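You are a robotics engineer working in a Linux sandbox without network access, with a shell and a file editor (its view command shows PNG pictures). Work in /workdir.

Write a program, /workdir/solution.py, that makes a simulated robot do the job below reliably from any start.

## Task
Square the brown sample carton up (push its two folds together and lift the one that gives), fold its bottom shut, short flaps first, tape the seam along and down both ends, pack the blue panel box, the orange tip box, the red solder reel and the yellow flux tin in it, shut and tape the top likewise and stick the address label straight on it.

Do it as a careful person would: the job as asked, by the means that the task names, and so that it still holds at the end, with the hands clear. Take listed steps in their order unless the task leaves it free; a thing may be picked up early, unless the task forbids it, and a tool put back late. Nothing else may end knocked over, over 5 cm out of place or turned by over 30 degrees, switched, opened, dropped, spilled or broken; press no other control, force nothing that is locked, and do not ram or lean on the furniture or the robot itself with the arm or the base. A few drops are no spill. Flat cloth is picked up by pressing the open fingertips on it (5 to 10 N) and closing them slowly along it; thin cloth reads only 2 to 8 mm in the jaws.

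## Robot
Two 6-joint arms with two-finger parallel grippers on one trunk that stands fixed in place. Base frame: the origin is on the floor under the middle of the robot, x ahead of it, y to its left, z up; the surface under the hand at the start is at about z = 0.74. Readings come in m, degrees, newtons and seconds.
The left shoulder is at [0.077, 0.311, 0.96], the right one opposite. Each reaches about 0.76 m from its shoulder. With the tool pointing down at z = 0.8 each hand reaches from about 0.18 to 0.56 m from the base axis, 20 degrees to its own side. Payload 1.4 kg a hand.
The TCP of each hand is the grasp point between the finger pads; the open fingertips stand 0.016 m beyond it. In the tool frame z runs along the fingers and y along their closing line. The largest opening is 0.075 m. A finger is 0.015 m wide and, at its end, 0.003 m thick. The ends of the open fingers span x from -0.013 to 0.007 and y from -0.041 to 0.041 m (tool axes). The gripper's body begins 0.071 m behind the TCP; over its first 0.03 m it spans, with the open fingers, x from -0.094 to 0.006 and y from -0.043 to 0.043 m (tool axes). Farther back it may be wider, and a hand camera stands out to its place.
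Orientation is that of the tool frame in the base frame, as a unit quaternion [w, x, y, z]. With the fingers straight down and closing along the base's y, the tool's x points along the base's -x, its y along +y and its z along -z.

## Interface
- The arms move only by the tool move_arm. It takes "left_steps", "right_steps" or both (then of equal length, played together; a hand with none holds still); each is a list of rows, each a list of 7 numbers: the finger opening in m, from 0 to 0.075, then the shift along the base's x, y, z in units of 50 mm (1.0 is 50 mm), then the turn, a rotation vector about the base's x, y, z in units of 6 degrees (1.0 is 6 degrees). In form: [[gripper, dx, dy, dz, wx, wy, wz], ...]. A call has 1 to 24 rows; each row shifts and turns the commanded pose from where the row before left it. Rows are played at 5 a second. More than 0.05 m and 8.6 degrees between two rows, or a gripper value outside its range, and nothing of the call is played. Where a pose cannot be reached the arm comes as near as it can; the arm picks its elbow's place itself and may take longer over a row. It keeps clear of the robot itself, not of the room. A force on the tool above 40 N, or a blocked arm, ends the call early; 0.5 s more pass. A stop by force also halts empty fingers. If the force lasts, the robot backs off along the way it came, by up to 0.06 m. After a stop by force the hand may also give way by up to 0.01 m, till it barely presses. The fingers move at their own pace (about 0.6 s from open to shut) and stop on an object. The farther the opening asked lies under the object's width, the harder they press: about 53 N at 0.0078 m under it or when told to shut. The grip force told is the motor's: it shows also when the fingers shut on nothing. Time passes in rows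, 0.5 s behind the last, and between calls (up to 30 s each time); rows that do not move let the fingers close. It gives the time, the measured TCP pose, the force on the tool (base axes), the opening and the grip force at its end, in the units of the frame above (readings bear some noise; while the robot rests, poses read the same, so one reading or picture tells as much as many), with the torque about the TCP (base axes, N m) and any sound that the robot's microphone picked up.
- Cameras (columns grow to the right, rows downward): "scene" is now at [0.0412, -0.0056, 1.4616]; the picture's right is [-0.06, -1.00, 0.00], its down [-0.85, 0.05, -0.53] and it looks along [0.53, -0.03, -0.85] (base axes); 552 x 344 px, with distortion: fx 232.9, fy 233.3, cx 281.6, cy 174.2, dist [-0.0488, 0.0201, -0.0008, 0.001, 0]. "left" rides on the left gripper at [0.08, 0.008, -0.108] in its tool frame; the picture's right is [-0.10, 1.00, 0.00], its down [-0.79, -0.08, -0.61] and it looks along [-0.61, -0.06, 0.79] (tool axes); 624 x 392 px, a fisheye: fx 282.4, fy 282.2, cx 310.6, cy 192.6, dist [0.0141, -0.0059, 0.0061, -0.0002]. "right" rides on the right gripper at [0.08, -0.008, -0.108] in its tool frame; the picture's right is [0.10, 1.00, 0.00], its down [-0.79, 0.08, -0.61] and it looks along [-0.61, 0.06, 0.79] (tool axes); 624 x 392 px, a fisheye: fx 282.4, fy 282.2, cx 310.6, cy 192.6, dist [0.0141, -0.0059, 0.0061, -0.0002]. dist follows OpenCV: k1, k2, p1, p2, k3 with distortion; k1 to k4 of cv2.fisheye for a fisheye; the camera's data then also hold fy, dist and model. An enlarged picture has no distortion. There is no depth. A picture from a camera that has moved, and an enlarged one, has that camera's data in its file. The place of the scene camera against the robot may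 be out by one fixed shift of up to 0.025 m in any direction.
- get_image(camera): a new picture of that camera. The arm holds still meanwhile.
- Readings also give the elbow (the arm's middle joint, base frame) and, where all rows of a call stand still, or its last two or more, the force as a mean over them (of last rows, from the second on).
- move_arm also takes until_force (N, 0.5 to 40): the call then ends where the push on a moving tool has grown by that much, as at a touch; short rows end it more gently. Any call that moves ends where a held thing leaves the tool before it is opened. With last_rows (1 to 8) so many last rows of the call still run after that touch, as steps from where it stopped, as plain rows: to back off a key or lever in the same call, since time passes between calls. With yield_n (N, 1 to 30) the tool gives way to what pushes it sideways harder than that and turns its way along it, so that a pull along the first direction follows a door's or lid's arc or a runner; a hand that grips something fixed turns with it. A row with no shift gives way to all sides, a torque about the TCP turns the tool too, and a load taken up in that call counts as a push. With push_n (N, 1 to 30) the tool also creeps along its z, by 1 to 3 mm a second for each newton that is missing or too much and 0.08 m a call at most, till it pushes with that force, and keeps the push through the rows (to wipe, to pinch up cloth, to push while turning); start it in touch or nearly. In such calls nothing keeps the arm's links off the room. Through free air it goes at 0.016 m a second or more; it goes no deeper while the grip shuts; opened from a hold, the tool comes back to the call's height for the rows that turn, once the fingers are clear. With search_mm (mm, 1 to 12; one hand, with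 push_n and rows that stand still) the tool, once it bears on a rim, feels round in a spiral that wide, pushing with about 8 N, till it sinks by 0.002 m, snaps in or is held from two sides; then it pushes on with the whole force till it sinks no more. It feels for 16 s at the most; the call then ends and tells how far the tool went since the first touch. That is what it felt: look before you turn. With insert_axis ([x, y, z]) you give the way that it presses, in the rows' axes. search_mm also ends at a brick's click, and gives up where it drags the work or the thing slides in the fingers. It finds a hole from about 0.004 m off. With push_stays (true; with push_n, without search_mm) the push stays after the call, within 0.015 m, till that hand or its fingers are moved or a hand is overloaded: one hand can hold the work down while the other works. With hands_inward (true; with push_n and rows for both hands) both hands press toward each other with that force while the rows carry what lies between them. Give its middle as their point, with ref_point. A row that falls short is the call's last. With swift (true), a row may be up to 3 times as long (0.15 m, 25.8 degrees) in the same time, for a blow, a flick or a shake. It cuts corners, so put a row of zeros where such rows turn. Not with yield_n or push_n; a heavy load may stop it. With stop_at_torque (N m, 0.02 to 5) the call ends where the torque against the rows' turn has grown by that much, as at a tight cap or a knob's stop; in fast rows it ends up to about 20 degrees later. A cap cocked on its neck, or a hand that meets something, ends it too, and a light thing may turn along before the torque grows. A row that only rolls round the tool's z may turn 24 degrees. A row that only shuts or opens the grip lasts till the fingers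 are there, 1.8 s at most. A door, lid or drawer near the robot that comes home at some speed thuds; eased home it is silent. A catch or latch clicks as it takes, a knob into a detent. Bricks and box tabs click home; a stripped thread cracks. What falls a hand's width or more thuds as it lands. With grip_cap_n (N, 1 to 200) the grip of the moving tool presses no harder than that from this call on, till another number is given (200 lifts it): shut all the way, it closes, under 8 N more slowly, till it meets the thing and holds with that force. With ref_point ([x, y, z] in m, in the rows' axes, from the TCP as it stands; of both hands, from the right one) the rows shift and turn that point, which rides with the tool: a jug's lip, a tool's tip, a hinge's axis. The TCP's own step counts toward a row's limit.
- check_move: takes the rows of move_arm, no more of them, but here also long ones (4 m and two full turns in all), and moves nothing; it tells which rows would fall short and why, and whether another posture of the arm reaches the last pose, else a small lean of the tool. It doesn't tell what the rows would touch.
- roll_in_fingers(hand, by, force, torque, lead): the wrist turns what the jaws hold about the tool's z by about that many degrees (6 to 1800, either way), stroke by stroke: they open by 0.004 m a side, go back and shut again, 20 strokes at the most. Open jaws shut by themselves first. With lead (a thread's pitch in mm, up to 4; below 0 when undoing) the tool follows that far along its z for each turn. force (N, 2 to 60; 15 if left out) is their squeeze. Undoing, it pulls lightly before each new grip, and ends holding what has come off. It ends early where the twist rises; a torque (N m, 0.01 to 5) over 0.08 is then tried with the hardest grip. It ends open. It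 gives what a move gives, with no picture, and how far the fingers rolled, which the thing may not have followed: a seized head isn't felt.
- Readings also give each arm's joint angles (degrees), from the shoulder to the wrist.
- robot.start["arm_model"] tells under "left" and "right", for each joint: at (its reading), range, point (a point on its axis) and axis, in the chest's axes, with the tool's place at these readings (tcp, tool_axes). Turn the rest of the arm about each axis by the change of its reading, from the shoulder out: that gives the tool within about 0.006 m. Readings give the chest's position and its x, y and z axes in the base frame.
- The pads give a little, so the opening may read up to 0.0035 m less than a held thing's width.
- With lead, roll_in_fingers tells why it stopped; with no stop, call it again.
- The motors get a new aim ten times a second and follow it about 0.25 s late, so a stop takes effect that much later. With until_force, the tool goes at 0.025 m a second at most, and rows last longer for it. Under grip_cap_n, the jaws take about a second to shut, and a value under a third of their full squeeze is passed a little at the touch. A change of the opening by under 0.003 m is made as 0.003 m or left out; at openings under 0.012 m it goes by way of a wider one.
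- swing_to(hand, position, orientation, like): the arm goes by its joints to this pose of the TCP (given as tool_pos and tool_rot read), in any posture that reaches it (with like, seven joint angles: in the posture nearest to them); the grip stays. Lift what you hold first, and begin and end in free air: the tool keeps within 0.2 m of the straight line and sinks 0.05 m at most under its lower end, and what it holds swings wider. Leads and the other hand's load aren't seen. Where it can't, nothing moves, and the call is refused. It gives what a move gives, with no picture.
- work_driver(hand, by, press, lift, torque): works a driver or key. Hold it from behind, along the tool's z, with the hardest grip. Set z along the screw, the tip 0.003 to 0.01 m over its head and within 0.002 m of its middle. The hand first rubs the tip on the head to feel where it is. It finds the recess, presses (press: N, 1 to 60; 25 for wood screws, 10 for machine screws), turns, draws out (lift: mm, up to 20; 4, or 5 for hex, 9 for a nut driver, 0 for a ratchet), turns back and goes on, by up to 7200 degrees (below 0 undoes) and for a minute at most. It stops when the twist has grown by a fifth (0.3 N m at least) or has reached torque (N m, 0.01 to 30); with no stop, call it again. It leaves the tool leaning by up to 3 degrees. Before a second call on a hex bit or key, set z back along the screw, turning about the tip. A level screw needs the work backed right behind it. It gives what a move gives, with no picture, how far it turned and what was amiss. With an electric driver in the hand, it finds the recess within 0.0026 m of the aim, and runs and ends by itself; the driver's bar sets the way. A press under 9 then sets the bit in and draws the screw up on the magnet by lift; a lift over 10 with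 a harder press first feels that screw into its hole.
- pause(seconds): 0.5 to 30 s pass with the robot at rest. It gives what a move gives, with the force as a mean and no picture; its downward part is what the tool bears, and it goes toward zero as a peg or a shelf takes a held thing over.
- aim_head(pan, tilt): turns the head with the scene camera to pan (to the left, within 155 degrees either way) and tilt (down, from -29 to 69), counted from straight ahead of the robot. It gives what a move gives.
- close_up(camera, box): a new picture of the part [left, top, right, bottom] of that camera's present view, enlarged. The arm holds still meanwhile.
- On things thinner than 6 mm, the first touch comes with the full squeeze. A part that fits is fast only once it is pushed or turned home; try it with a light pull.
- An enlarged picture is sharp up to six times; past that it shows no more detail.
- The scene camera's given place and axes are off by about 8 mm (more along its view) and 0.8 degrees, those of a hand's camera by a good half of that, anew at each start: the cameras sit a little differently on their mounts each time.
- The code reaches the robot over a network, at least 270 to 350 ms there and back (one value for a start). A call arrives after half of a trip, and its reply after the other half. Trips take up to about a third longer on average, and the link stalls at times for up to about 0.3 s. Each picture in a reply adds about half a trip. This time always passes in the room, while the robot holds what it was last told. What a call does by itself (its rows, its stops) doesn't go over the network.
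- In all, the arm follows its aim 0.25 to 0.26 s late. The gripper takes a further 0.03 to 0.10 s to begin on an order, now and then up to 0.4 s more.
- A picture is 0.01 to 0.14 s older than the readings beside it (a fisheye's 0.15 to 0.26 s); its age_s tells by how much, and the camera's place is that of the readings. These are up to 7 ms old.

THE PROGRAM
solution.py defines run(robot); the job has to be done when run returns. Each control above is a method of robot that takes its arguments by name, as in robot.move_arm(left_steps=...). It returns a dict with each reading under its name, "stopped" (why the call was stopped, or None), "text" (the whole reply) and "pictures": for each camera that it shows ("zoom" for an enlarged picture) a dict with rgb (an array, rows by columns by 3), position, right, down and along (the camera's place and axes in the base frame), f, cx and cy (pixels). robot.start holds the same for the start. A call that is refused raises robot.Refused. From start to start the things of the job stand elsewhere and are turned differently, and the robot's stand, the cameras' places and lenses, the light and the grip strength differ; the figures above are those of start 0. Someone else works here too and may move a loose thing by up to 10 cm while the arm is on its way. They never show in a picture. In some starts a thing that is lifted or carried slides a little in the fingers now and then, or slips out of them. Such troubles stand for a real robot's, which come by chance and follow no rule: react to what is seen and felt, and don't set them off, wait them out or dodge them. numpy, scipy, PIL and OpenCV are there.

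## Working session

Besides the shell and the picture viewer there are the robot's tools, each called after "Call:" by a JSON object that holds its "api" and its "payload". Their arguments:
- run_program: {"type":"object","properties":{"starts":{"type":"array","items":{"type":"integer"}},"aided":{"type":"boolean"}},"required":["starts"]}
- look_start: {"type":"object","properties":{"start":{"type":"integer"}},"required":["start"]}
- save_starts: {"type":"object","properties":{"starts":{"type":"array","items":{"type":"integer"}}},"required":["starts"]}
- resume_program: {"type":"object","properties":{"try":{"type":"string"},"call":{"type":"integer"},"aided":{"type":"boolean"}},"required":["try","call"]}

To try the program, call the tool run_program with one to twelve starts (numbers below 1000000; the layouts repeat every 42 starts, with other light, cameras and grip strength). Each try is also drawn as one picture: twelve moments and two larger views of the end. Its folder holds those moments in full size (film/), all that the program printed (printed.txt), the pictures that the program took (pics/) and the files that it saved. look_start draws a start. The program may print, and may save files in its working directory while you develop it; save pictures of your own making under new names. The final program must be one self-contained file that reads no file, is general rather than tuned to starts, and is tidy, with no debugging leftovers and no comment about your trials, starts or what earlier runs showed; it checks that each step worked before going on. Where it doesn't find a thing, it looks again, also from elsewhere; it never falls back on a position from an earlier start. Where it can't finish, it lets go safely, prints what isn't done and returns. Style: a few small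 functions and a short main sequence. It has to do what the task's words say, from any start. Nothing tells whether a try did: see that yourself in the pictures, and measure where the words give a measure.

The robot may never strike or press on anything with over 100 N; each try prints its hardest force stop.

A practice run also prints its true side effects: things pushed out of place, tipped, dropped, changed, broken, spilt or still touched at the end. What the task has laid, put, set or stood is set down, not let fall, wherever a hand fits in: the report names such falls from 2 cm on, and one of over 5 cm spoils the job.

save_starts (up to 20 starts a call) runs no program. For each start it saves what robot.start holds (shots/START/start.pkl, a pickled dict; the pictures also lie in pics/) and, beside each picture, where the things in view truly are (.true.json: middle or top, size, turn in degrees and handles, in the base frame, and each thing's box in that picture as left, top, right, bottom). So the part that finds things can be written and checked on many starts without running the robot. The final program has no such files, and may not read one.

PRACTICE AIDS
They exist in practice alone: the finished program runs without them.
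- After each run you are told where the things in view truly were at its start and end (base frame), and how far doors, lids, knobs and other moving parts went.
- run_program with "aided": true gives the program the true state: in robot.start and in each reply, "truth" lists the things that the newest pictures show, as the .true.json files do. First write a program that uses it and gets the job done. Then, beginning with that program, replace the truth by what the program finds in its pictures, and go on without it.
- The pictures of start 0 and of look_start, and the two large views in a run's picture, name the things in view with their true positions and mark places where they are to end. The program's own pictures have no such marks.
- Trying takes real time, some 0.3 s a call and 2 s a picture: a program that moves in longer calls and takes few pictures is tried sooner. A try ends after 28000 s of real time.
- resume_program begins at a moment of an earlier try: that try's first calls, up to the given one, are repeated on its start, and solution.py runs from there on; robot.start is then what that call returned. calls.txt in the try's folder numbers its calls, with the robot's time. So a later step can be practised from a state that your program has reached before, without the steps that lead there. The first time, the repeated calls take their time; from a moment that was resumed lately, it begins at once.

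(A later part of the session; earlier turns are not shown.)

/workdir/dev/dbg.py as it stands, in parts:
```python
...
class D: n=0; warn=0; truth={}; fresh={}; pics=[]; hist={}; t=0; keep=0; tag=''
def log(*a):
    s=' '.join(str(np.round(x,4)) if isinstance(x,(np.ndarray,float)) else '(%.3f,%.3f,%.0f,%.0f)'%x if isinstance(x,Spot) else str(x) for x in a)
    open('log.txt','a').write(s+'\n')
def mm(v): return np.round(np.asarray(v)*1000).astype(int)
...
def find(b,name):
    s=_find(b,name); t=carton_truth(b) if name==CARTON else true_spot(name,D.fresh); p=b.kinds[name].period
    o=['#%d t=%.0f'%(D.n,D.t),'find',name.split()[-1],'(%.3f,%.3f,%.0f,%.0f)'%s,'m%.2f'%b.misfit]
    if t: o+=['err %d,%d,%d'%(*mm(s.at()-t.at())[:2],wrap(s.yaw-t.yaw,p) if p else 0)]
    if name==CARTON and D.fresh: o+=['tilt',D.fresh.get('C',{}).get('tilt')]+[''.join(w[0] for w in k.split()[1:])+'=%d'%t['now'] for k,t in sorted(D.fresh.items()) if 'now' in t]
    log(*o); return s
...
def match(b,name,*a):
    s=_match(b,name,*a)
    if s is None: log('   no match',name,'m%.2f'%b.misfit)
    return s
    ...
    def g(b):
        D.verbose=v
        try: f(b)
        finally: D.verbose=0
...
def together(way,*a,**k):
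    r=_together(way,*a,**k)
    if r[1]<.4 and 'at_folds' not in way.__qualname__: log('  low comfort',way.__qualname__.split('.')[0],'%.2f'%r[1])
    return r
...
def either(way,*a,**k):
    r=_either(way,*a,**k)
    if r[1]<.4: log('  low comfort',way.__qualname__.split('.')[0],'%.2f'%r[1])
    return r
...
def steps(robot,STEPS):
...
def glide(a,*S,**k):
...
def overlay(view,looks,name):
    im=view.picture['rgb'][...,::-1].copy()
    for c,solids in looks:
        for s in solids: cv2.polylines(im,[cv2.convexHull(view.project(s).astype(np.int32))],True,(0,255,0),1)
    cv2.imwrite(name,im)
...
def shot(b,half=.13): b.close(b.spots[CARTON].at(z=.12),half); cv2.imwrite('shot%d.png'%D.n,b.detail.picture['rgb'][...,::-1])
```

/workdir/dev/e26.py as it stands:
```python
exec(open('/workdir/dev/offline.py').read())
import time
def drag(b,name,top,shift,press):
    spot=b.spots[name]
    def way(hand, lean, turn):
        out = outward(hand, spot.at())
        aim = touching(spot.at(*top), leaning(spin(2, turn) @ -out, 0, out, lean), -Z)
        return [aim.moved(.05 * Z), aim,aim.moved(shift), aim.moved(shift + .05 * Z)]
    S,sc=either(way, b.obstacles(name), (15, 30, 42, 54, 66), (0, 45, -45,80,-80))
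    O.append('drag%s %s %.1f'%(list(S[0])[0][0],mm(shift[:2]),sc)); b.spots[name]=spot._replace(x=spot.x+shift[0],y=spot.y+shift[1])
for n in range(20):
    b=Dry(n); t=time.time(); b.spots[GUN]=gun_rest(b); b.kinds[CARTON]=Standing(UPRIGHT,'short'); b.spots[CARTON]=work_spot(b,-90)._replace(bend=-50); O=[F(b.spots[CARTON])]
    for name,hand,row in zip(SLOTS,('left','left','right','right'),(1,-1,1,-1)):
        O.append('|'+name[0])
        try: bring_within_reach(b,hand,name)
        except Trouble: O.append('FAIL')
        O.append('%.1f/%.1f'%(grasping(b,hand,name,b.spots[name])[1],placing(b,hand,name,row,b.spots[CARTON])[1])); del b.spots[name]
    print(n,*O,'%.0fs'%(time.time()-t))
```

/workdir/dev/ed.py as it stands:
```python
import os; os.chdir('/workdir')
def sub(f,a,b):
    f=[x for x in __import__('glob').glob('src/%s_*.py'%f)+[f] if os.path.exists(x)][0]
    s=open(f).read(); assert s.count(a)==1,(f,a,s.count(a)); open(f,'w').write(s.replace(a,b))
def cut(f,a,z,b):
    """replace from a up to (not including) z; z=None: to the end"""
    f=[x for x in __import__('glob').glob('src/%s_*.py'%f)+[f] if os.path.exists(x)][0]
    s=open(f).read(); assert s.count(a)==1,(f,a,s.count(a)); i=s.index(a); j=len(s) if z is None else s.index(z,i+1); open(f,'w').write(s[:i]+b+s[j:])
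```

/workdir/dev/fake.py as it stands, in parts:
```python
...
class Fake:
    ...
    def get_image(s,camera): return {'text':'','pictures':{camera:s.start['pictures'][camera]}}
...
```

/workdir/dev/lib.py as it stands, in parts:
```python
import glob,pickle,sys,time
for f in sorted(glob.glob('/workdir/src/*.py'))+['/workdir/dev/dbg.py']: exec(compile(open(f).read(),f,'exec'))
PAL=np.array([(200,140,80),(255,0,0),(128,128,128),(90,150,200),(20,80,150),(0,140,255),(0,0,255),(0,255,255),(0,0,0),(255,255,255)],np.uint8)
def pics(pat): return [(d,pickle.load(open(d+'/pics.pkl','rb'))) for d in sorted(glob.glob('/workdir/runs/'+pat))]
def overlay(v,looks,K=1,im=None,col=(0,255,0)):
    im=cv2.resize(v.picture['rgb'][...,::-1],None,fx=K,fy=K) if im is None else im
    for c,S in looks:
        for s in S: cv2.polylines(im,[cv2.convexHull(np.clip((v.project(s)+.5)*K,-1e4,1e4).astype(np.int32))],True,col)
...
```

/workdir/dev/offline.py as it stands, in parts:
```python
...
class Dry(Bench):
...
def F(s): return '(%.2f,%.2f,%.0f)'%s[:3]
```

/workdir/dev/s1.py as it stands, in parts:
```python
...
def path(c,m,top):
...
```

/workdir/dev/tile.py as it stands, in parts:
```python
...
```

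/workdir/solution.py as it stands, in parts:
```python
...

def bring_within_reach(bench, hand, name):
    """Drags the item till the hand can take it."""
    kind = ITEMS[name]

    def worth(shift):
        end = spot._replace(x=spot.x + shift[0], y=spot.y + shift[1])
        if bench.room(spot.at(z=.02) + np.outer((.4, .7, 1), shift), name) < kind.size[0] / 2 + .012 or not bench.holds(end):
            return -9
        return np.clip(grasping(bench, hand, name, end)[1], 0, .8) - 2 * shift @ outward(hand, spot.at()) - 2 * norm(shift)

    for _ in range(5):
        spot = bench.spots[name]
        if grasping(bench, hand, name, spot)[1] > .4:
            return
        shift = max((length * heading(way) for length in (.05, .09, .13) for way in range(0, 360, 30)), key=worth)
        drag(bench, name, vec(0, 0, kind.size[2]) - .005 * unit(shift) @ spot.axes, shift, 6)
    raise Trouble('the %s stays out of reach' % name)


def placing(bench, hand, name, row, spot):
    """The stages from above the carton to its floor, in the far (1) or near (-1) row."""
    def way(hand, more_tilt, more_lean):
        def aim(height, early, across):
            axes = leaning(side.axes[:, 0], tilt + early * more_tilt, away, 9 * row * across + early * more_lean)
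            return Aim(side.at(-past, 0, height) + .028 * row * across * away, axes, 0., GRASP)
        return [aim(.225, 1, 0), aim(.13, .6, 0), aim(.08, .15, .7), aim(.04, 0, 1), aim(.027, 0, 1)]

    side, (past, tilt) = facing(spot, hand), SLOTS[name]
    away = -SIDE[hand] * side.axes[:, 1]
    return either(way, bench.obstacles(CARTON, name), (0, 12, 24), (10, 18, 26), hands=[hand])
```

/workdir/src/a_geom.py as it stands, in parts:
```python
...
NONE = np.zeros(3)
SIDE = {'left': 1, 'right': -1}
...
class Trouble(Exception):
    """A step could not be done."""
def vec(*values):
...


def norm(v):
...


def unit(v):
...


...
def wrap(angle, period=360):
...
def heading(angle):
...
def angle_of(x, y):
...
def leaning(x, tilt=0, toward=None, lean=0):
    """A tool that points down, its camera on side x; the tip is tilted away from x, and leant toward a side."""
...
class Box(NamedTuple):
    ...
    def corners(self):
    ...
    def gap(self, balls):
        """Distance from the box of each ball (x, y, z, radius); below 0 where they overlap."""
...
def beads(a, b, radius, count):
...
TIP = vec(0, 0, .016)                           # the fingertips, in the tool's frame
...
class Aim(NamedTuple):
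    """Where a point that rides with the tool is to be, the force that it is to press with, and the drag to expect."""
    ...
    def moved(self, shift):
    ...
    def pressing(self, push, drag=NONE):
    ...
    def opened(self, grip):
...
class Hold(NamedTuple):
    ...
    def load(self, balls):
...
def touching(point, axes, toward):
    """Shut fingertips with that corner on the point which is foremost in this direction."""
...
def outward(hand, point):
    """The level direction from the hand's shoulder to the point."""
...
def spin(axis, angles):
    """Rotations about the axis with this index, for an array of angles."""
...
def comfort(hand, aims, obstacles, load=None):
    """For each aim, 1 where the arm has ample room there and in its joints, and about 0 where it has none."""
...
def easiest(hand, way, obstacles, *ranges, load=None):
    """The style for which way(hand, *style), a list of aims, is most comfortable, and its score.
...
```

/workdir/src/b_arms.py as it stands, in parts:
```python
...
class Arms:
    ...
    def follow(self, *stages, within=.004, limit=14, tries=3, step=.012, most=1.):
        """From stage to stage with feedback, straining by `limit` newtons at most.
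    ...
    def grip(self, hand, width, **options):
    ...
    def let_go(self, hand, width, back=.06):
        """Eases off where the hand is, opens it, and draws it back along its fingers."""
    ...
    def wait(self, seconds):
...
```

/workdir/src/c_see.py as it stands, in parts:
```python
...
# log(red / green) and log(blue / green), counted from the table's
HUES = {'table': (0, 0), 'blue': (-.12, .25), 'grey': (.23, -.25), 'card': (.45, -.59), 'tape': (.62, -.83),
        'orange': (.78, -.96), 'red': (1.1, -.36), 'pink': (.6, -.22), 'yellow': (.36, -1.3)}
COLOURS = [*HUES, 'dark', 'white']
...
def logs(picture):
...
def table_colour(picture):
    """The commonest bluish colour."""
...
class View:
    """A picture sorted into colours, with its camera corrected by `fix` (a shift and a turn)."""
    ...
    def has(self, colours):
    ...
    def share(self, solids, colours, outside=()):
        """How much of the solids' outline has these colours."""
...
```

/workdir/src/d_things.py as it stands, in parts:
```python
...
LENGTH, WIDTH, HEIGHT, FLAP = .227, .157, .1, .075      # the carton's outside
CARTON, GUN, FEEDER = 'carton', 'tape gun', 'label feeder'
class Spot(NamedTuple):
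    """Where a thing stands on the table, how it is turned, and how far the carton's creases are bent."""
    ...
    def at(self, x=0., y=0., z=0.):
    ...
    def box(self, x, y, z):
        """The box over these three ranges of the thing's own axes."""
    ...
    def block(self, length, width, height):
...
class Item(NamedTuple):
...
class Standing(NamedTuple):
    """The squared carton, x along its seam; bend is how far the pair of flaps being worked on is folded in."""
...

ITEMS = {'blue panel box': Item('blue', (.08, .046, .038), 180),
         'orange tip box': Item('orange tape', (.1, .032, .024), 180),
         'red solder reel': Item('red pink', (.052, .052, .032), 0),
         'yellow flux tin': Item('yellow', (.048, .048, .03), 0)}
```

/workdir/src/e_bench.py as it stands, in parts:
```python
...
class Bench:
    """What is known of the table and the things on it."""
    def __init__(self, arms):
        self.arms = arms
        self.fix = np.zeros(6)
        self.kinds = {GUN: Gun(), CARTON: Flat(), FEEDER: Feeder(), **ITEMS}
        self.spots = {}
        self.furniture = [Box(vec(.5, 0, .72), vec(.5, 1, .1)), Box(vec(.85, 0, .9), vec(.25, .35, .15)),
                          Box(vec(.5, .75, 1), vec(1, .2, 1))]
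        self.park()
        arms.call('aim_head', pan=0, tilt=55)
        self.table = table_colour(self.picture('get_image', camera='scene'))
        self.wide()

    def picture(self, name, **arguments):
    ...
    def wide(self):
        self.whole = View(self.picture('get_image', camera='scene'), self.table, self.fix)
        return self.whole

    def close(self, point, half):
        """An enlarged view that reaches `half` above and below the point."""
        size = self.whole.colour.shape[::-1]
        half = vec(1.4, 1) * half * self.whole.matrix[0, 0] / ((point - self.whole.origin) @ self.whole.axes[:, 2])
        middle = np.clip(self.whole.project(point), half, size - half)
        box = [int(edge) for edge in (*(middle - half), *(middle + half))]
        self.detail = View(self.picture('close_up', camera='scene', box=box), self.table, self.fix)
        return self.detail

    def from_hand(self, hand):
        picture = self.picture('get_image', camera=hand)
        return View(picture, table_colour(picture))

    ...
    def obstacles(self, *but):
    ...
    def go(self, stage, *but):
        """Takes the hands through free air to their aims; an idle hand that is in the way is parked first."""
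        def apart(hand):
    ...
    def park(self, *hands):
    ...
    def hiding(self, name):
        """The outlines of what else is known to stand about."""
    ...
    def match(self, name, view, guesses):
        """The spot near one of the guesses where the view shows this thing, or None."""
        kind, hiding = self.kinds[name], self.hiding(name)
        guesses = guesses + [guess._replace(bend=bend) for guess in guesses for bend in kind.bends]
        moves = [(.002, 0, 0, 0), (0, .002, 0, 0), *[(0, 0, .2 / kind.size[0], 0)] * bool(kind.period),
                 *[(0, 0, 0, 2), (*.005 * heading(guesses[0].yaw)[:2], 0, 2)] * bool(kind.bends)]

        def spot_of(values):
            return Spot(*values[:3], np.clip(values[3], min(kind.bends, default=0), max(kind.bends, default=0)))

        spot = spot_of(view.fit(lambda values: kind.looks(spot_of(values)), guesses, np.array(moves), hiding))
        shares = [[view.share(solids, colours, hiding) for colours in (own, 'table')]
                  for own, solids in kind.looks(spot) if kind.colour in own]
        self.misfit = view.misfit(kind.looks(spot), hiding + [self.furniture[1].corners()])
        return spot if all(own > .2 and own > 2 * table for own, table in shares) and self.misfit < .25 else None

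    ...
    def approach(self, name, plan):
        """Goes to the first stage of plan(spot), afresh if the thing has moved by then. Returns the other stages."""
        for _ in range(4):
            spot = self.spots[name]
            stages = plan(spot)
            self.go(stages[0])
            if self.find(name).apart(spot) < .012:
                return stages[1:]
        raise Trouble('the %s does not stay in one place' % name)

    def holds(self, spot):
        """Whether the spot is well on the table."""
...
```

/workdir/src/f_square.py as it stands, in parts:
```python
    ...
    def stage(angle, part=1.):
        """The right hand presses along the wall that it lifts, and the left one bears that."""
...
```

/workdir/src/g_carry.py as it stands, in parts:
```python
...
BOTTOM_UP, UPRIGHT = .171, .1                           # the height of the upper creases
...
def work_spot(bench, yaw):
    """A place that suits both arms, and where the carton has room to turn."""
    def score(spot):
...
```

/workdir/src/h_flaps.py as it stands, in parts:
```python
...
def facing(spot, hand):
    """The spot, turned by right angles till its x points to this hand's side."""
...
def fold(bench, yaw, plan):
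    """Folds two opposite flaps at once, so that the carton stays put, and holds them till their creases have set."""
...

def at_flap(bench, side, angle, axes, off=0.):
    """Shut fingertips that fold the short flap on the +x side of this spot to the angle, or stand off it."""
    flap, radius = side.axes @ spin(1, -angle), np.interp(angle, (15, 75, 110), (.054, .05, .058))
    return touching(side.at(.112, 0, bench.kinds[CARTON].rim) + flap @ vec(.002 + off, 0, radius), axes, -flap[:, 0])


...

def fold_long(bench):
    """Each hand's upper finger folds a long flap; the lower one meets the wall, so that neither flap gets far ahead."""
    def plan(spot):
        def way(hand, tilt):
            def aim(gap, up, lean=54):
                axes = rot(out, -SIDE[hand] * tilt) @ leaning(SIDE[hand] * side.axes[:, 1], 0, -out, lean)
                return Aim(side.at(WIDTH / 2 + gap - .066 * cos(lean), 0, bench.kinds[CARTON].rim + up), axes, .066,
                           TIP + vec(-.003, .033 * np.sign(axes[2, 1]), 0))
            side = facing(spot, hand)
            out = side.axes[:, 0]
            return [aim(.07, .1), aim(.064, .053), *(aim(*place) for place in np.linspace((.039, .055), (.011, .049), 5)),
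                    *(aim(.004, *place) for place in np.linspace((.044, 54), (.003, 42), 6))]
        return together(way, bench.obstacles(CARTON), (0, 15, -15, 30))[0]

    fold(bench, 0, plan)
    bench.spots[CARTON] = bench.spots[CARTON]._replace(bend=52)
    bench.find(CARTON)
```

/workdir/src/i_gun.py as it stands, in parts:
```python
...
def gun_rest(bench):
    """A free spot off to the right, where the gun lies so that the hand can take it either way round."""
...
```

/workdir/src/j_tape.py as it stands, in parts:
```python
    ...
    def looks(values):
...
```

```bash
cd /workdir; cat > src/k_pack.py <<'E'


# ---------------------------------------------------------------- packing

GRASP = TIP - vec(.003, 0, .012)                        # where the middle of a held item is
# How far past the carton's middle each item goes, and the tool's tilt there. The tall box keeps clear of the flaps' arcs.
SLOTS = {'blue panel box': (.014, 6), 'red solder reel': (.068, 24), 'yellow flux tin': (.068, 24),
         'orange tip box': (.04, 15)}


def packing_list(bench):
    """Each item with its hand and its row in the carton: 1 is the far one, -1 the near one."""
    from_left = sorted(SLOTS, key=lambda name: -bench.spots[name].y)
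    return [(name, hand, row) for hand, names in zip(SIDE, (from_left[:2], from_left[2:]))
            for name, row in zip(sorted(names, key=list(SLOTS).index), (1, -1))]


def grasping(hand, name, spot, obstacles):
    """The easiest stages from above the item to around it, and their score."""
    def way(hand, turn, more, lean):
        x = heading(spot.yaw + turn) if kind.period else spin(2, turn) @ -out
        aim = Aim(spot.at(z=.02 + lean / 4000), leaning(x, SLOTS[name][1] + more, out, lean), min(.075, kind.size[1] + .03), GRASP)
        return [aim.moved(.06 * (Z - aim.axes[:, 2])), aim.moved(.022 * (Z - aim.axes[:, 2])), aim]

    kind, out = ITEMS[name], outward(hand, spot.at())
    return either(way, obstacles, (0, 180) if kind.period else (0, 25, -25, 50, -50, 80, -80),
                  (0, 10, -10, 20, -20), (0, 8, 400 * kind.size[2]), hands=[hand])


def bring_within_reach(bench, hand, name, carton):
    """Drags the item till the hand can take it, and the camera see it, past the open carton at that spot."""
    def ease(spot):
        sight = beads(spot.at(), bench.whole.origin, kind.size[1] / 2, 40)
        seen = .5 + min(box.gap(sight).min() for box in boxes) / .1
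        return min(seen, grasping(hand, name, spot, bench.obstacles(name, CARTON) + boxes)[1], .8)

    def worth(shift):
        end = spot._replace(x=spot.x + shift[0], y=spot.y + shift[1])
        room = bench.room(spot.at(z=.01) + np.outer((.4, .7, 1), shift), name) - kind.size[0] / 2
        if room < .008 or not bench.holds(end):
            return -9
        return max(ease(end), -.3) + 4 * min(room, .04) - shift @ outward(hand, spot.at()) - 1.5 * norm(shift)

    kind, boxes = ITEMS[name], Standing(UPRIGHT, 'short').boxes(carton._replace(bend=-45))
    for _ in range(4):
        spot = bench.spots[name]
        shift = NONE if ease(spot) > .4 else max(
            [NONE, *(length * heading(way) for length in (.05, .09, .14) for way in range(0, 360, 30))], key=worth)
        if not shift.any():
            return
        drag(bench, name, vec(0, 0, kind.size[2]) - .005 * unit(shift) @ spot.axes, shift, 6)


def placing(bench, hand, name, row, spot):
    """The stages from above the carton to its floor."""
    def way(hand, more_tilt, more_lean):
        def aim(height, early, across):
            axes = leaning(side.axes[:, 0], tilt + early * more_tilt, away, 9 * row * across + early * more_lean)
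            return Aim(side.at(-past, 0, height) + .028 * row * across * away, axes, 0., GRASP)
        return [aim(.225, 1, 0), aim(.13, .6, 0), aim(.08, .15, .7), aim(.045, 0, 1), aim(.026, 0, 1)]

    side, (past, tilt) = facing(spot, hand), SLOTS[name]
    away = -SIDE[hand] * side.axes[:, 1]
    return either(way, bench.obstacles(CARTON), (0, 12, 24), (10, 18, 26), hands=[hand])[0]
E
dev/mk >/dev/null; python3 - <<'E'
s=open('dev/e26.py').read()
s=s[:s.index('for n in range(20)')]+'''
class W: origin=vec(.04,0,1.46)
for n in range(20):
    b=Dry(n); b.whole=W; t=time.time(); b.spots[GUN]=gun_rest(b); O=[]; L=packing_list(b)
    for name,hand,row in L: O.append(name[0]); bring_within_reach(b,hand,name,work_spot(b,-90))
    b.kinds[CARTON]=Standing(UPRIGHT,'short'); b.spots[CARTON]=work_spot(b,-90)._replace(bend=-45); O+=['||',F(b.spots[CARTON])]
    for name,hand,row in L:
        O.append('|'+name[0]); bring_within_reach(b,hand,name,b.spots[CARTON])
        O.append('%.1f'%(grasping(hand,name,b.spots[name],b.obstacles(name))[1])); del b.spots[name]
    print(n,*O,'%.0fs'%(time.time()-t))
'''
open('dev/e26.py','w').write(s)
E
python3 dev/e26.py | tr -s ' '
```

```text
0 b r y o dragr [-50 0] 0.9 || (0.39,-0.02,-90) |b 0.9 |r 0.9 |y 1.0 |o 0.9 4s
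1 b r y o || (0.43,-0.02,-90) |b 0.8 |r 0.7 |y 1.0 |o 1.0 3s
2 b r y o || (0.39,-0.02,-90) |b 0.8 |r 0.8 |y 1.0 |o 1.0 3s
3 b r y o dragr [-45 78] 0.9 || (0.39,-0.02,-90) |b 0.8 |r 0.9 |y 1.0 |o 0.9 3s
4 b r y o || (0.43,-0.02,-90) |b 0.9 |r 0.9 |y 0.9 |o 0.5 2s
5 b r y o || (0.39,-0.02,-90) |b 0.8 |r 0.9 |y 1.0 |o 0.7 3s
6 b r y o dragr [-25 -43] 1.0 || (0.32,-0.00,-90) |b 0.9 |r 0.9 |y 1.0 |o 0.9 4s
7 b dragl [ 0 140] 0.9 dragl [45 78] 1.0 r y o || (0.39,-0.02,-90) |b 0.8 |r 0.9 |y 0.9 |o 0.9 4s
8 b r y o || (0.39,-0.02,-90) |b 0.9 |r 0.9 |y 1.0 |o 1.0 3s
9 b dragl [ 0 90] 1.0 r y o || (0.39,-0.02,-90) |b 0.9 |r 1.0 |y 1.0 |o 1.0 3s
10 b r y o || (0.39,-0.02,-90) |b -0.2 |r 0.9 |y 0.9 |o 0.9 3s
11 b dragl [-25 43] 1.0 r y o dragr [-25 43] 0.9 || (0.43,-0.02,-90) |b 1.0 |r 0.8 |y 0.9 |o 0.9 3s
12 b r y o || (0.39,-0.02,-90) |b 0.9 |r 0.9 |y 0.6 |o 1.0 3s
13 b r y o || (0.39,-0.02,-90) |b 0.8 |r 0.7 |y 0.9 |o 1.0 3s
14 b r y o || (0.40,-0.06,-90) |b 1.0 |r 0.8 |y 1.0 |o 1.0 3s
15 b dragl [ 0 140] 1.0 r y o || (0.39,-0.02,-90) |b 0.9 |r 0.9 |y 0.9 |o 0.9 3s
16 b r y o || (0.39,-0.02,-90) |b 1.0 |r 0.9 |y 1.0 |o 1.0 3s
17 b r y o || (0.39,-0.02,-90) |b 1.0 |r 0.9 |y 0.9 |o 0.9 3s
18 b dragl [ 0 90] 1.0 r dragl [43 25] 0.9 y o || (0.39,-0.02,-90) |b 0.9 |r 0.7 |y 1.0 |o 1.0 5s
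19 b r y o || (0.39,-0.02,-90) |b 1.0 |r 1.0 |y 0.7 |o 0.8 3s
```

```bash
cd /workdir; python3 - <<'E'
exec(open('/workdir/dev/ed.py').read())
cut('k','def bring_within_reach','def placing','''def bring_within_reach(bench, hand, name):
    """Drags the item till the hand can take it."""
    def ease(spot):
        return np.clip(grasping(hand, name, spot, bench.obstacles(name))[1], -.3, .8)

    def worth(shift):
        end = spot._replace(x=spot.x + shift[0], y=spot.y + shift[1])
        room = bench.room(spot.at(z=.01) + np.outer((.4, .7, 1), shift), name) - kind.size[0] / 2
        return ease(end) - shift @ outward(hand, spot.at()) - 2 * norm(shift) - 9 * (room < .005 or not bench.holds(end))

    kind = ITEMS[name]
    for _ in range(3):
        spot = bench.spots[name]
        if ease(spot) > .4:
            return
        shift = max((length * heading(way) for length in (.04, .07, .11) for way in range(0, 360, 30)), key=worth)
        drag(bench, name, vec(0, 0, kind.size[2]) - .005 * unit(shift) @ spot.axes, shift, 6)


def carried(aim, start, end):
    """The aim, moved along with a thing that goes from one spot to another."""
    turn = end.axes @ start.axes.T
    return aim._replace(point=end.at() + turn @ (aim.point - start.at()), axes=turn @ aim.axes)


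def holds_item(bench, hand):
    return bench.arms.width(hand) > .015


def pick(bench, hand, name):
    """Lifts the item. Returns where it lay, and the hand's aims on the way down to it."""
    arms = bench.arms
    for _ in range(5):
        bench.park()
        bench.find(name)
        bring_within_reach(bench, hand, name)
        spot = bench.spots[name]
        above, near, at = (stage[hand] for stage in grasping(hand, name, spot, bench.obstacles(name))[0])
        bench.go({hand: above})
        arms.follow({hand: near}, within=.003)
        seen = bench.match(name, bench.from_hand(hand), [spot])
        if seen and seen.apart(spot) < .035:
            across = unit(at.axes[:, 1] * vec(1, 1, 0))
            between = Spot(*(spot.at() + across * (across @ (seen.at() - spot.at())))[:2], seen.yaw)
            arms.follow(*({hand: carried(aim, spot, between)} for aim in (near, at)), within=.003, limit=6, tries=2)
            arms.grip(hand, 0, grip_cap_n=25)
            arms.wait(1)
            if holds_item(bench, hand):
                arms.load[hand] = np.r_[GRASP, ITEMS[name].size[0] / 2][None]
                arms.glide({hand: at.moved(.08 * Z).opened(0)})
                del bench.spots[name]
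                return spot, [above, near, at]
        arms.let_go(hand, .075)
    raise Trouble('the %s cannot be gripped' % name)


def set_down(bench, hand, aims):
    """Lowers the held item through the aims till it rests, and comes back the same way. False if it was lost."""
    arms = bench.arms
    *way, last = ({hand: aim.opened(0)} for aim in aims)
    bench.go(way[0])
    held = holds_item(bench, hand) and arms.follow(*way, tries=2, limit=7)
    if held:
        arms.glide({hand: last[hand].pressing(-3 * Z)}, step=.005)
    held = held and holds_item(bench, hand)
    width = min(.075, arms.width(hand) + .012)
    arms.let_go(hand, width, .03)
    arms.grip(hand, width, grip_cap_n=200)
    del arms.load[hand]
    arms.glide(*({hand: stage[hand].opened(width)} for stage in way[1::-1]))
    return held


def clear_behind(bench):
    """Moves aside the items that the carton would hide or shield at its work spot."""
    def ease(spot):
        sight = beads(spot.at(), bench.whole.origin, ITEMS[name].size[1] / 2, 40)
        seen = .5 + min(box.gap(sight).min() for box in carton) / .1
        return min(seen, grasping(hand, name, spot, bench.obstacles(name, CARTON) + carton)[1], .8)

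    def worth(goal):
        reach = comfort(hand, [carried(aim, start, goal) for aim in aims], bench.obstacles()).min()
        return min(ease(goal), reach) + 3 * min(bench.room(goal.at(z=.01)[None]), .1) - .5 * norm(goal.at() - start.at())

    for name, hand, _ in packing_list(bench):
        carton = Standing(UPRIGHT, 'short').boxes(work_spot(bench, -90)._replace(bend=-45))
        if abs(bench.spots[name].y) < .2 and ease(bench.spots[name]) < .4:
            start, aims = pick(bench, hand, name)
            goals = [Spot(x, y, start.yaw + angle_of(*outward(hand, vec(x, y, 0))[:2]) - angle_of(*outward(hand, start.at())[:2]))
                     for x in np.arange(.3, .7, .04) for y in SIDE[hand] * np.arange(.14, .52, .04)]
            goal = max(filter(bench.holds, goals), key=worth)
            set_down(bench, hand, [carried(aim, start, goal) for aim in aims])
            bench.spots[name] = goal
            bench.park()
            bench.find(name)


''')
cut('k',"    return either(way, bench.obstacles(CARTON), (0, 12, 24), (10, 18, 26), hands=[hand])[0]",None,'''    return way(hand, *easiest(hand, way, bench.obstacles(CARTON), (0, 12, 24), (10, 18, 26))[0])


def lies_in_carton(bench, hand, name):
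    """Whether the camera of the hand above the carton sees the item's colour in it."""
    view = bench.from_hand(hand)
    return view.share([bench.spots[CARTON].block(LENGTH, WIDTH, .04).corners()], ITEMS[name].colour.split()[0]) > .01


def pack(bench):
    splay(bench)
    for name, hand, row in packing_list(bench):
        for _ in range(3):
            spot, _ = pick(bench, hand, name)
            above, *aims = placing(bench, hand, name, row, bench.spots[CARTON])
            bench.go({hand: above})
            done = set_down(bench, hand, placing(bench, hand, name, row, bench.find(CARTON)))
            if lies_in_carton(bench, hand, name) or done:
                break
            bench.spots[name] = spot
        else:
            raise Trouble('the %s is not in the carton' % name)
    bench.park()
    bench.find(CARTON)
''')
cut('h','def at_flap','def fold_long','''def splay(bench):
    """Bends the short flaps outward, to make room for the grippers."""
    def plan(spot):
        def way(hand, turn, tilt):
            def aim(angle, off=0.):
                flap = side.axes @ spin(1, angle)
                point = side.at(.112, 0, UPRIGHT) + flap @ vec(-.002 - off, 0, .055)
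                return touching(point, leaning(heading(side.yaw + SIDE[hand] * turn), tilt), flap[:, 0])
            side = facing(spot, hand)
            return [aim(0, .025).moved(.05 * Z), aim(0, .025), *map(aim, range(0, 81, 10))]
        return together(way, bench.obstacles(CARTON), (0, 12, 24), (20, 28))[0]

    fold(bench, -90, plan)
    bench.spots[CARTON] = bench.spots[CARTON]._replace(bend=-45)
    bench.find(CARTON)


def fold_short(bench):
    """Folds the short flaps far in, so that they spring back to about level."""
    def plan(spot):
        def way(hand, turn):
            def aim(angle, off=0.):
                flap, radius = side.axes @ spin(1, -angle), np.interp(angle, (15, 75, 110), (.054, .05, .058))
                point = flap @ vec(.002 + off, 0, radius) if angle > 0 else FLAP * flap[:, 2] + side.axes @ vec(.002 + off, 0, -.021)
                axes = leaning(heading(side.yaw + SIDE[hand] * turn), min(42, 168 - angle))
                return touching(side.at(.112, 0, bench.kinds[CARTON].rim) + point, axes, -flap[:, 0])
            side, first = facing(spot, hand), -60 * (spot.bend < -15)
            return [aim(first, .025).moved(.05 * Z), aim(first, .025), *map(aim, range(first, 151, 10))]
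        return together(way, bench.obstacles(CARTON) + bench.kinds[CARTON].boxes(spot)[3:], (0, 12, 24))[0]

    fold(bench, -90, plan)
    bench.kinds[CARTON] = bench.kinds[CARTON]._replace(pair='long')
    bench.spots[CARTON] = bench.spots[CARTON]._replace(bend=0)
    bench.find(CARTON)


''')
sub('e',"kind, hiding = self.kinds[name], self.hiding(name)","kind, hiding = self.kinds[name], [] if view.fisheye else self.hiding(name)")
sub('e','''        picture = self.picture('get_image', camera=hand)
        return View(picture, table_colour(picture))''','''        return View(self.picture('get_image', camera=hand), self.tables[hand])''')
sub('e',"        self.table = table_colour(self.picture('get_image', camera='scene'))","        self.tables = {camera: table_colour(self.picture('get_image', camera=camera)) for camera in ('scene', *SIDE)}")
sub('e',"self.picture('get_image', camera='scene'), self.table, self.fix","self.picture('get_image', camera='scene'), self.tables['scene'], self.fix")
sub('e',"box=box), self.table, self.fix","box=box), self.tables['scene'], self.fix")
sub('e','''            if self.find(name).apart(spot) < .012:
                return stages[1:]''','''            if self.find(name).apart(spot) < .012:
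                self.go({hand: aim for hand, aim in stages[0].items() if self.arms.aim[hand] is not aim})
                return stages[1:]''')
E
cat >> dev/dbg.py <<'E'
_unmark=unmark
def unmark(blob,robot=None):
    b=_unmark(blob,robot)
    if robot and not hasattr(b,'tables'):
        b.tables={'scene':b.table,**{h:table_colour(robot.get_image(camera=h)['pictures'][h]) for h in SIDE}}; D.n+=2
    return b
_m2=Bench.match
def m2(b,name,view,g):
    s=_m2(b,name,view,g)
    if view.fisheye:
        overlay(view,b.kinds[name].looks(s or g[0]),'ov%d.png'%D.n)
        if s: log('   hand sees',name.split()[0],mm(s.at()-g[0].at())[:2],'%.0f m%.2f'%(s.yaw-g[0].yaw,b.misfit))
    return s
Bench.match=m2
_lic=lies_in_carton
def lies_in_carton(b,h,name):
    r=_lic(b,h,name); t=D.fresh.get(name); sp=b.spots[CARTON]
    log('   in carton',name.split()[0],r,*([mm((vec(*t['centre'])-sp.at())@sp.axes),'yaw %.0f'%wrap(t['yaw']-sp.yaw,180),'tilt',t.get('tilt')] if t else [])); return r
E
cat > dev/x4.py <<'E'
def run(robot):
    D.keep=1
    steps(robot,[('tip2',0),('pack',lambda b:(pack(b),shot(b,.16))),('short2',lambda b:(fold_short(b),shot(b,.16)))])
E
dev/res "087_start1:tip2" dev/x4.py
```

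```text
runs/087_start1 tip2 call 464
16:56:12
```

Call:
{"api": "resume_program", "payload": {"try": "087_start1", "call": 464, "aided": true}}

```text
start 1: the program ran to its end; ended at 1095 s after 77 calls; force stops 0; side effects: none; picture: runs/090_start1/film.png
truly, at the start (base frame, m): blue panel box middle [0.692, 0.183, 0.759], turned -10.0 degrees; brown sample carton inside top [0.463, 0.144, 0.818], turned -92.0 degrees; orange tip box middle [0.599, -0.431, 0.752], turned -138.0 degrees; red solder reel middle [0.619, 0.311, 0.756], turned 157.0 degrees; yellow flux tin middle [0.443, -0.392, 0.755], turned 170.0 degrees; address label middle [0.448, 0.335, 0.815], turned -90.0 degrees; brown sample carton back bottom flap middle [0.414, -0.005, 0.751], turned to 0.0 degrees (shut 90.0, open 0.0); brown sample carton back wall middle [0.501, -0.007, 0.751], turned to 178.0 degrees (shut 90.0, open 0.0); brown sample carton front bottom flap middle [0.419, 0.145, 0.742], turned to 0.0 degrees (shut 90.0, open 0.0); brown sample carton left bottom flap middle [0.424, 0.18, 0.748], turned to 0.0 degrees (shut 90.0, open 0.0); label feeder middle [0.481, 0.335, 0.777], turned -90.0 degrees; brown sample carton back top flap middle [0.587, -0.01, 0.751], turned to 0.0 degrees (shut 90.0, open 0.0); red tape gun middle [0.519, -0.256, 0.769], turned 10.0 degrees; brown sample carton left wall middle [0.506, 0.178, 0.748], turned to 2.0 degrees (shut 90.0, open 0.0); brown sample carton front top flap middle [0.592, 0.14, 0.742], turned to 0.0 degrees (shut 90.0, open 0.0)
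truly, at the end (base frame, m): brown sample carton middle [0.354, -0.025, 0.79], turned 90.0 degrees; blue panel box middle [0.692, 0.183, 0.759], turned -10.0 degrees; orange tip box middle [0.599, -0.431, 0.752], turned -138.0 degrees; red solder reel middle [0.619, 0.311, 0.756], turned 157.0 degrees; yellow flux tin middle [0.443, -0.392, 0.755], turned 170.0 degrees; address label middle [0.448, 0.335, 0.815], turned -90.0 degrees; label feeder middle [0.481, 0.335, 0.777], turned -90.0 degrees; brown sample carton right top flap middle [0.429, 0.117, 0.861], turned to -44.3 degrees (shut 90.0, open 0.0); brown sample carton right wall middle [0.43, 0.091, 0.79], turned to 87.4 degrees (shut 90.0, open 0.0); brown sample carton back top flap middle [0.507, -0.018, 0.876], turned to -0.2 degrees (shut 90.0, open 0.0); brown sample carton back wall middle [0.507, -0.018, 0.79], turned to 92.6 degrees (shut 90.0, open 0.0); brown sample carton right bottom flap middle [0.432, 0.053, 0.749], turned to 94.5 degrees (shut 90.0, open 0.0); brown sample carton back bottom flap middle [0.469, -0.018, 0.742], turned to 90.0 degrees (shut 90.0, open 0.0); leaflet middle [0.909, 0.005, 0.873], turned -90.0 degrees; brown sample carton left top flap middle [0.432, -0.16, 0.861], turned to -44.9 degrees (shut 90.0, open 0.0); brown sample carton front bottom flap middle [0.392, -0.024, 0.742], turned to 90.0 degrees (shut 90.0, open 0.0)
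truly, parts that move: brown sample carton back bottom flap turns from 90 (shut) to 0 (open) degrees: 0 at the start, 0 to 90.3 on the way, 90 at the end; brown sample carton back wall turns from 90 (shut) to 0 (open) degrees: 178 at the start, 92.6 to 178 on the way, 92.6 at the end; brown sample carton front bottom flap turns from 90 (shut) to 0 (open) degrees: 0 at the start, 0 to 90.2 on the way, 90 at the end; brown sample carton left bottom flap turns from 90 (shut) to 0 (open) degrees: 0 at the start, 0 to 90 on the way, 89.7 at the end; brown sample carton back top flap turns from 90 (shut) to 0 (open) degrees: 0 at the start, -0.2 to 0.6 on the way, -0.2 at the end; brown sample carton left wall turns from 90 (shut) to 0 (open) degrees: 2 at the start, 2 to 87.4 on the way, 87.4 at the end; brown sample carton front top flap turns from 90 (shut) to 0 (open) degrees: 0 at the start, 0 to 0.5 on the way, 0.5 at the end; brown sample carton right wall turns from 90 (shut) to 0 (open) degrees: 87.4 at the start, 87.4 to 87.4 on the way, 87.4 at the end
```

```bash
cd /workdir; dev/lg 090 - 70; cd runs/090_start1; python3 ../../dev/tile.py ../../view/t.png 3 620 ov*.png shot*.png
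```

```text
runs/090_start1
#470 t=943 find carton (0.430,-0.020,-88,4) m0.01 err 1,0,1 tilt 90 lbf=89 lw=87 rbf=94 rtf=2
#490 t=989 find carton (0.430,-0.022,-89,-44) m0.02 err -1,-1,0 tilt 90 ltf=-44 lw=87 rbf=94 rtf=-44
#493 t=998 find box (0.692,0.181,-9,0) m0.15 err 0,-2,1
 no match blue panel box m0.49
#502 t=1017 find box (0.692,0.181,-9,0) m0.15 err 0,-2,1
 no match blue panel box m0.45
#513 t=1039 find box (0.692,0.181,-9,0) m0.15 err 0,-2,1
 no match blue panel box m0.45
#524 t=1060 find box (0.692,0.181,-9,0) m0.15 err 0,-2,1
 no match blue panel box m0.49
#534 t=1080 find box (0.692,0.181,-9,0) m0.15 err 0,-2,1
 no match blue panel box m0.47
 spot, _ = pick(bench, hand, name)
<run_path>.Trouble: the blue panel box cannot be gripped
real 118 sim 1095 calls 541[ WARN:0@0.058] global loadsave.cpp:275 findDecoder imread_('shot*.png'): can't open/read file: check file path/integrity
Traceback (most recent call last):
  File "/workdir/runs/090_start1/../../dev/tile.py", line 20, in <module>
    tile(sys.argv[4:],out,cols,w)
    ~~~~^^^^^^^^^^^^^^^^^^^^^^^^^
  File "/workdir/runs/090_start1/../../dev/tile.py", line 6, in tile
    if w: im=cv2.resize(im,(w,int(im.shape[0]*w/im.shape[1])),interpolation=cv2.INTER_CUBIC if w>im.shape[1] else cv2.INTER_AREA)
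                                  ^^^^^^^^
AttributeError: 'NoneType' object has no attribute 'shape'
```

View /workdir/view/t.png

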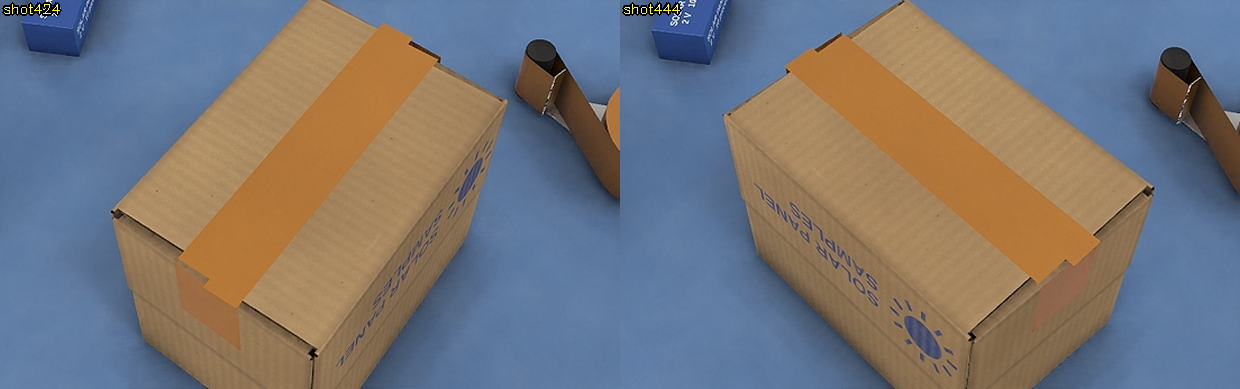

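```bash
cd /workdir; cat > dev/cls.py <<'E'
# cls.py run index... : picture | colour classes
import sys,pickle,glob
exec(open('/workdir/dev/lib.py').read())
R=sorted(glob.glob('/workdir/runs/'+sys.argv[1]+'*'))[0]; P=pickle.load(open(R+'/pics.pkl','rb'))
PAL=np.array([(90,130,180),(0,0,255),(128,128,128),(190,150,90),(230,130,20),(255,80,0),(255,0,0),(255,150,180),(255,255,0),(0,0,0),(255,255,255)],np.uint8)
st_=pickle.load(open(R+'/state.pkl','rb')) if glob.glob(R+'/state.pkl') else None
rows=[]
for n in map(int,sys.argv[2:]):
    p=[q for q in P if q['n']==n][0]['pic']; t=table_colour(p); v=View(p,t); print(n,t)
    rows.append(np.hstack([p['rgb'],PAL[v.colour]])[...,::-1])
w=max(r.shape[1] for r in rows); cv2.imwrite('/workdir/view/t.png',np.vstack([np.pad(r,((0,0),(0,w-r.shape[1]),(0,0))) for r in rows]))
E
ls runs/090_start1/ov*; python3 dev/cls.py 090 $(ls runs/090_start1/ov* | head -1 | grep -o '[0-9]*.png' | tr -d '.png'); python3 dev/tile.py view/u.png 1 1248 view/t.png $(ls runs/090_start1/ov* | head -1)
```

```text
runs/090_start1/ov496.png
runs/090_start1/ov507.png
runs/090_start1/ov518.png
runs/090_start1/ov528.png
runs/090_start1/ov538.png
496 [4.429  4.6704 4.9495]
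```

View /workdir/view/u.png

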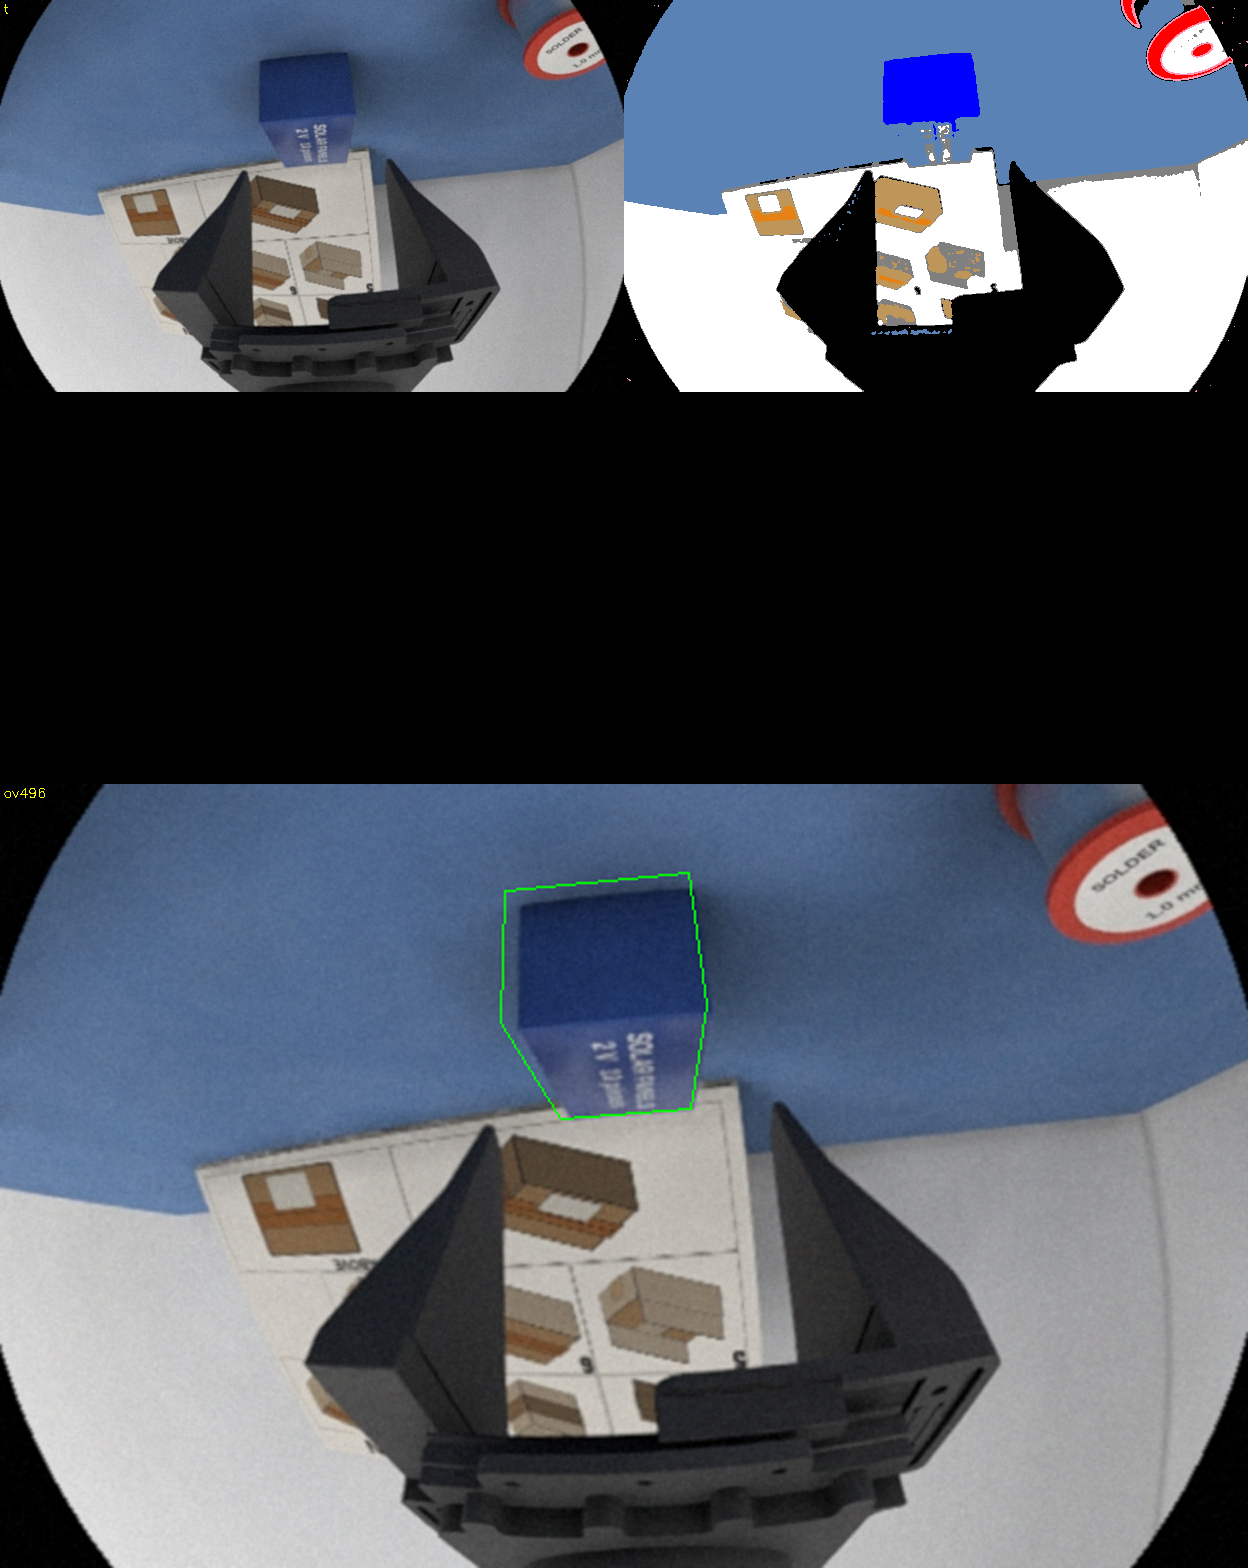

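```bash
cd /workdir; cat > dev/e27.py <<'E'
exec(open('/workdir/dev/lib.py').read())
P=pickle.load(open('/workdir/runs/090_start1/pics.pkl','rb'))
p=[q for q in P if q['n']==496][0]['pic']; L=logs(p)-table_colour(p)
for n,(x,y) in dict(top1=(280,135),top2=(287,152),top3=(340,135),top4=(340,152),front=(305,90),tab=(200,80),shadow=(375,80),far=(450,140),far2=(150,160),contact=(305,48)).items():
    l=L[y-2:y+3,x-2:x+3].mean((0,1)); print(n,np.round([l[0]-l[1],l[2]-l[1],l[1]],2))
h=(L[...,(0,2)]-L[...,1:2])[20:150,100:240].reshape(-1,2); print(np.percentile(h,(1,50,99),axis=0))
for q in P:
    if q['n']==493:
        p=q['pic']; L=logs(p)-table_colour(p); v=View(p,table_colour(p)); t=q['truth']['blue panel box']; s=Spot(*t['centre'][:2],t['yaw'])
        ys,xs=np.nonzero(v.has('blue')); c=int(np.median(xs)),int(np.median(ys)); print(c)
        for dy in range(-45,50,15): l=np.median(L[c[1]+dy-3:c[1]+dy+4,c[0]-25:c[0]+25],(0,1)); print(dy,np.round([l[0]-l[1],l[2]-l[1],l[1]],2))
E
python3 dev/e27.py
```

```text
top1 [ 0.08  0.13 -0.29]
top2 [ 0.15  0.01 -0.05]
top3 [ 0.09  0.14 -0.31]
top4 [ 0.16 -0.01  0.01]
front [-0.16  0.31 -0.62]
tab [-0.01  0.    0.06]
shadow [ 0.01  0.01 -0.3 ]
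far [-0.  0.  0.]
far2 [ 0.01 -0.01  0.13]
contact [ 0.    0.01 -0.22]
[[-0.0417 -0.0217]
 [-0.0094  0.0049]
 [ 0.0285  0.0313]]
(277, 182)
-45 [-0.08  0.25 -0.24]
-30 [-0.09  0.25 -0.25]
-15 [-0.09  0.25 -0.26]
0 [-0.09  0.25 -0.25]
15 [-0.1   0.26 -0.26]
30 [-0.16  0.33 -0.52]
45 [-0.15  0.32 -0.63]
```

```bash
cd /workdir; python3 - <<'E'
exec(open('/workdir/dev/ed.py').read())
sub('c',"""'blue': (-.12, .25), 'grey': (.23, -.25), 'card': (.45, -.59), 'tape': (.62, -.83),
        'orange'""","""'blue': (-.12, .25), 'sheen': (.14, .1), 'grey': (.23, -.25), 'card': (.45, -.59),
        'tape': (.62, -.83), 'orange'""")
sub('d',"Item('blue',","Item('blue sheen',")
sub('dev/cls.py',"(0,0,255),","(0,0,255),(150,0,255),")
sub('dev/dbg.py',"return _unmark(blob,robot)" if 0 else "    if robot and not hasattr(b,'tables'):","    b.kinds.update({k:v for k,v in ITEMS.items()})\n    if robot and not hasattr(b,'tables'):")
E
cat > dev/tile.py <<'E'
import sys,cv2,os,numpy as np
out,cols,w=sys.argv[1],int(sys.argv[2]),int(sys.argv[3]); ims=[]
for f in sys.argv[4:]:
    if not os.path.exists(f): continue
    im=cv2.imread(f); im=cv2.resize(im,(w,int(im.shape[0]*w/im.shape[1])),interpolation=cv2.INTER_CUBIC if w>im.shape[1] else cv2.INTER_AREA)
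    for c,t in(((0,0,0),3),((0,255,255),1)): cv2.putText(im,os.path.basename(f)[:-4],(3,13),0,.42,c,t)
    ims.append(im)
if not ims: ims=[np.zeros((20,w,3),np.uint8)]
rows=[]; cols=min(cols,len(ims))
for i in range(0,len(ims),cols):
    r=ims[i:i+cols]; h=max(m.shape[0] for m in r); r=np.hstack([np.pad(m,((0,h-m.shape[0]),(0,0),(0,0))) for m in r]); rows.append(np.pad(r,((0,0),(0,cols*w-r.shape[1]),(0,0))))
cv2.imwrite(out,np.vstack(rows))
E
dev/res "087_start1:tip2" dev/x4.py
```

```text
runs/087_start1 tip2 call 464
17:03:16
```

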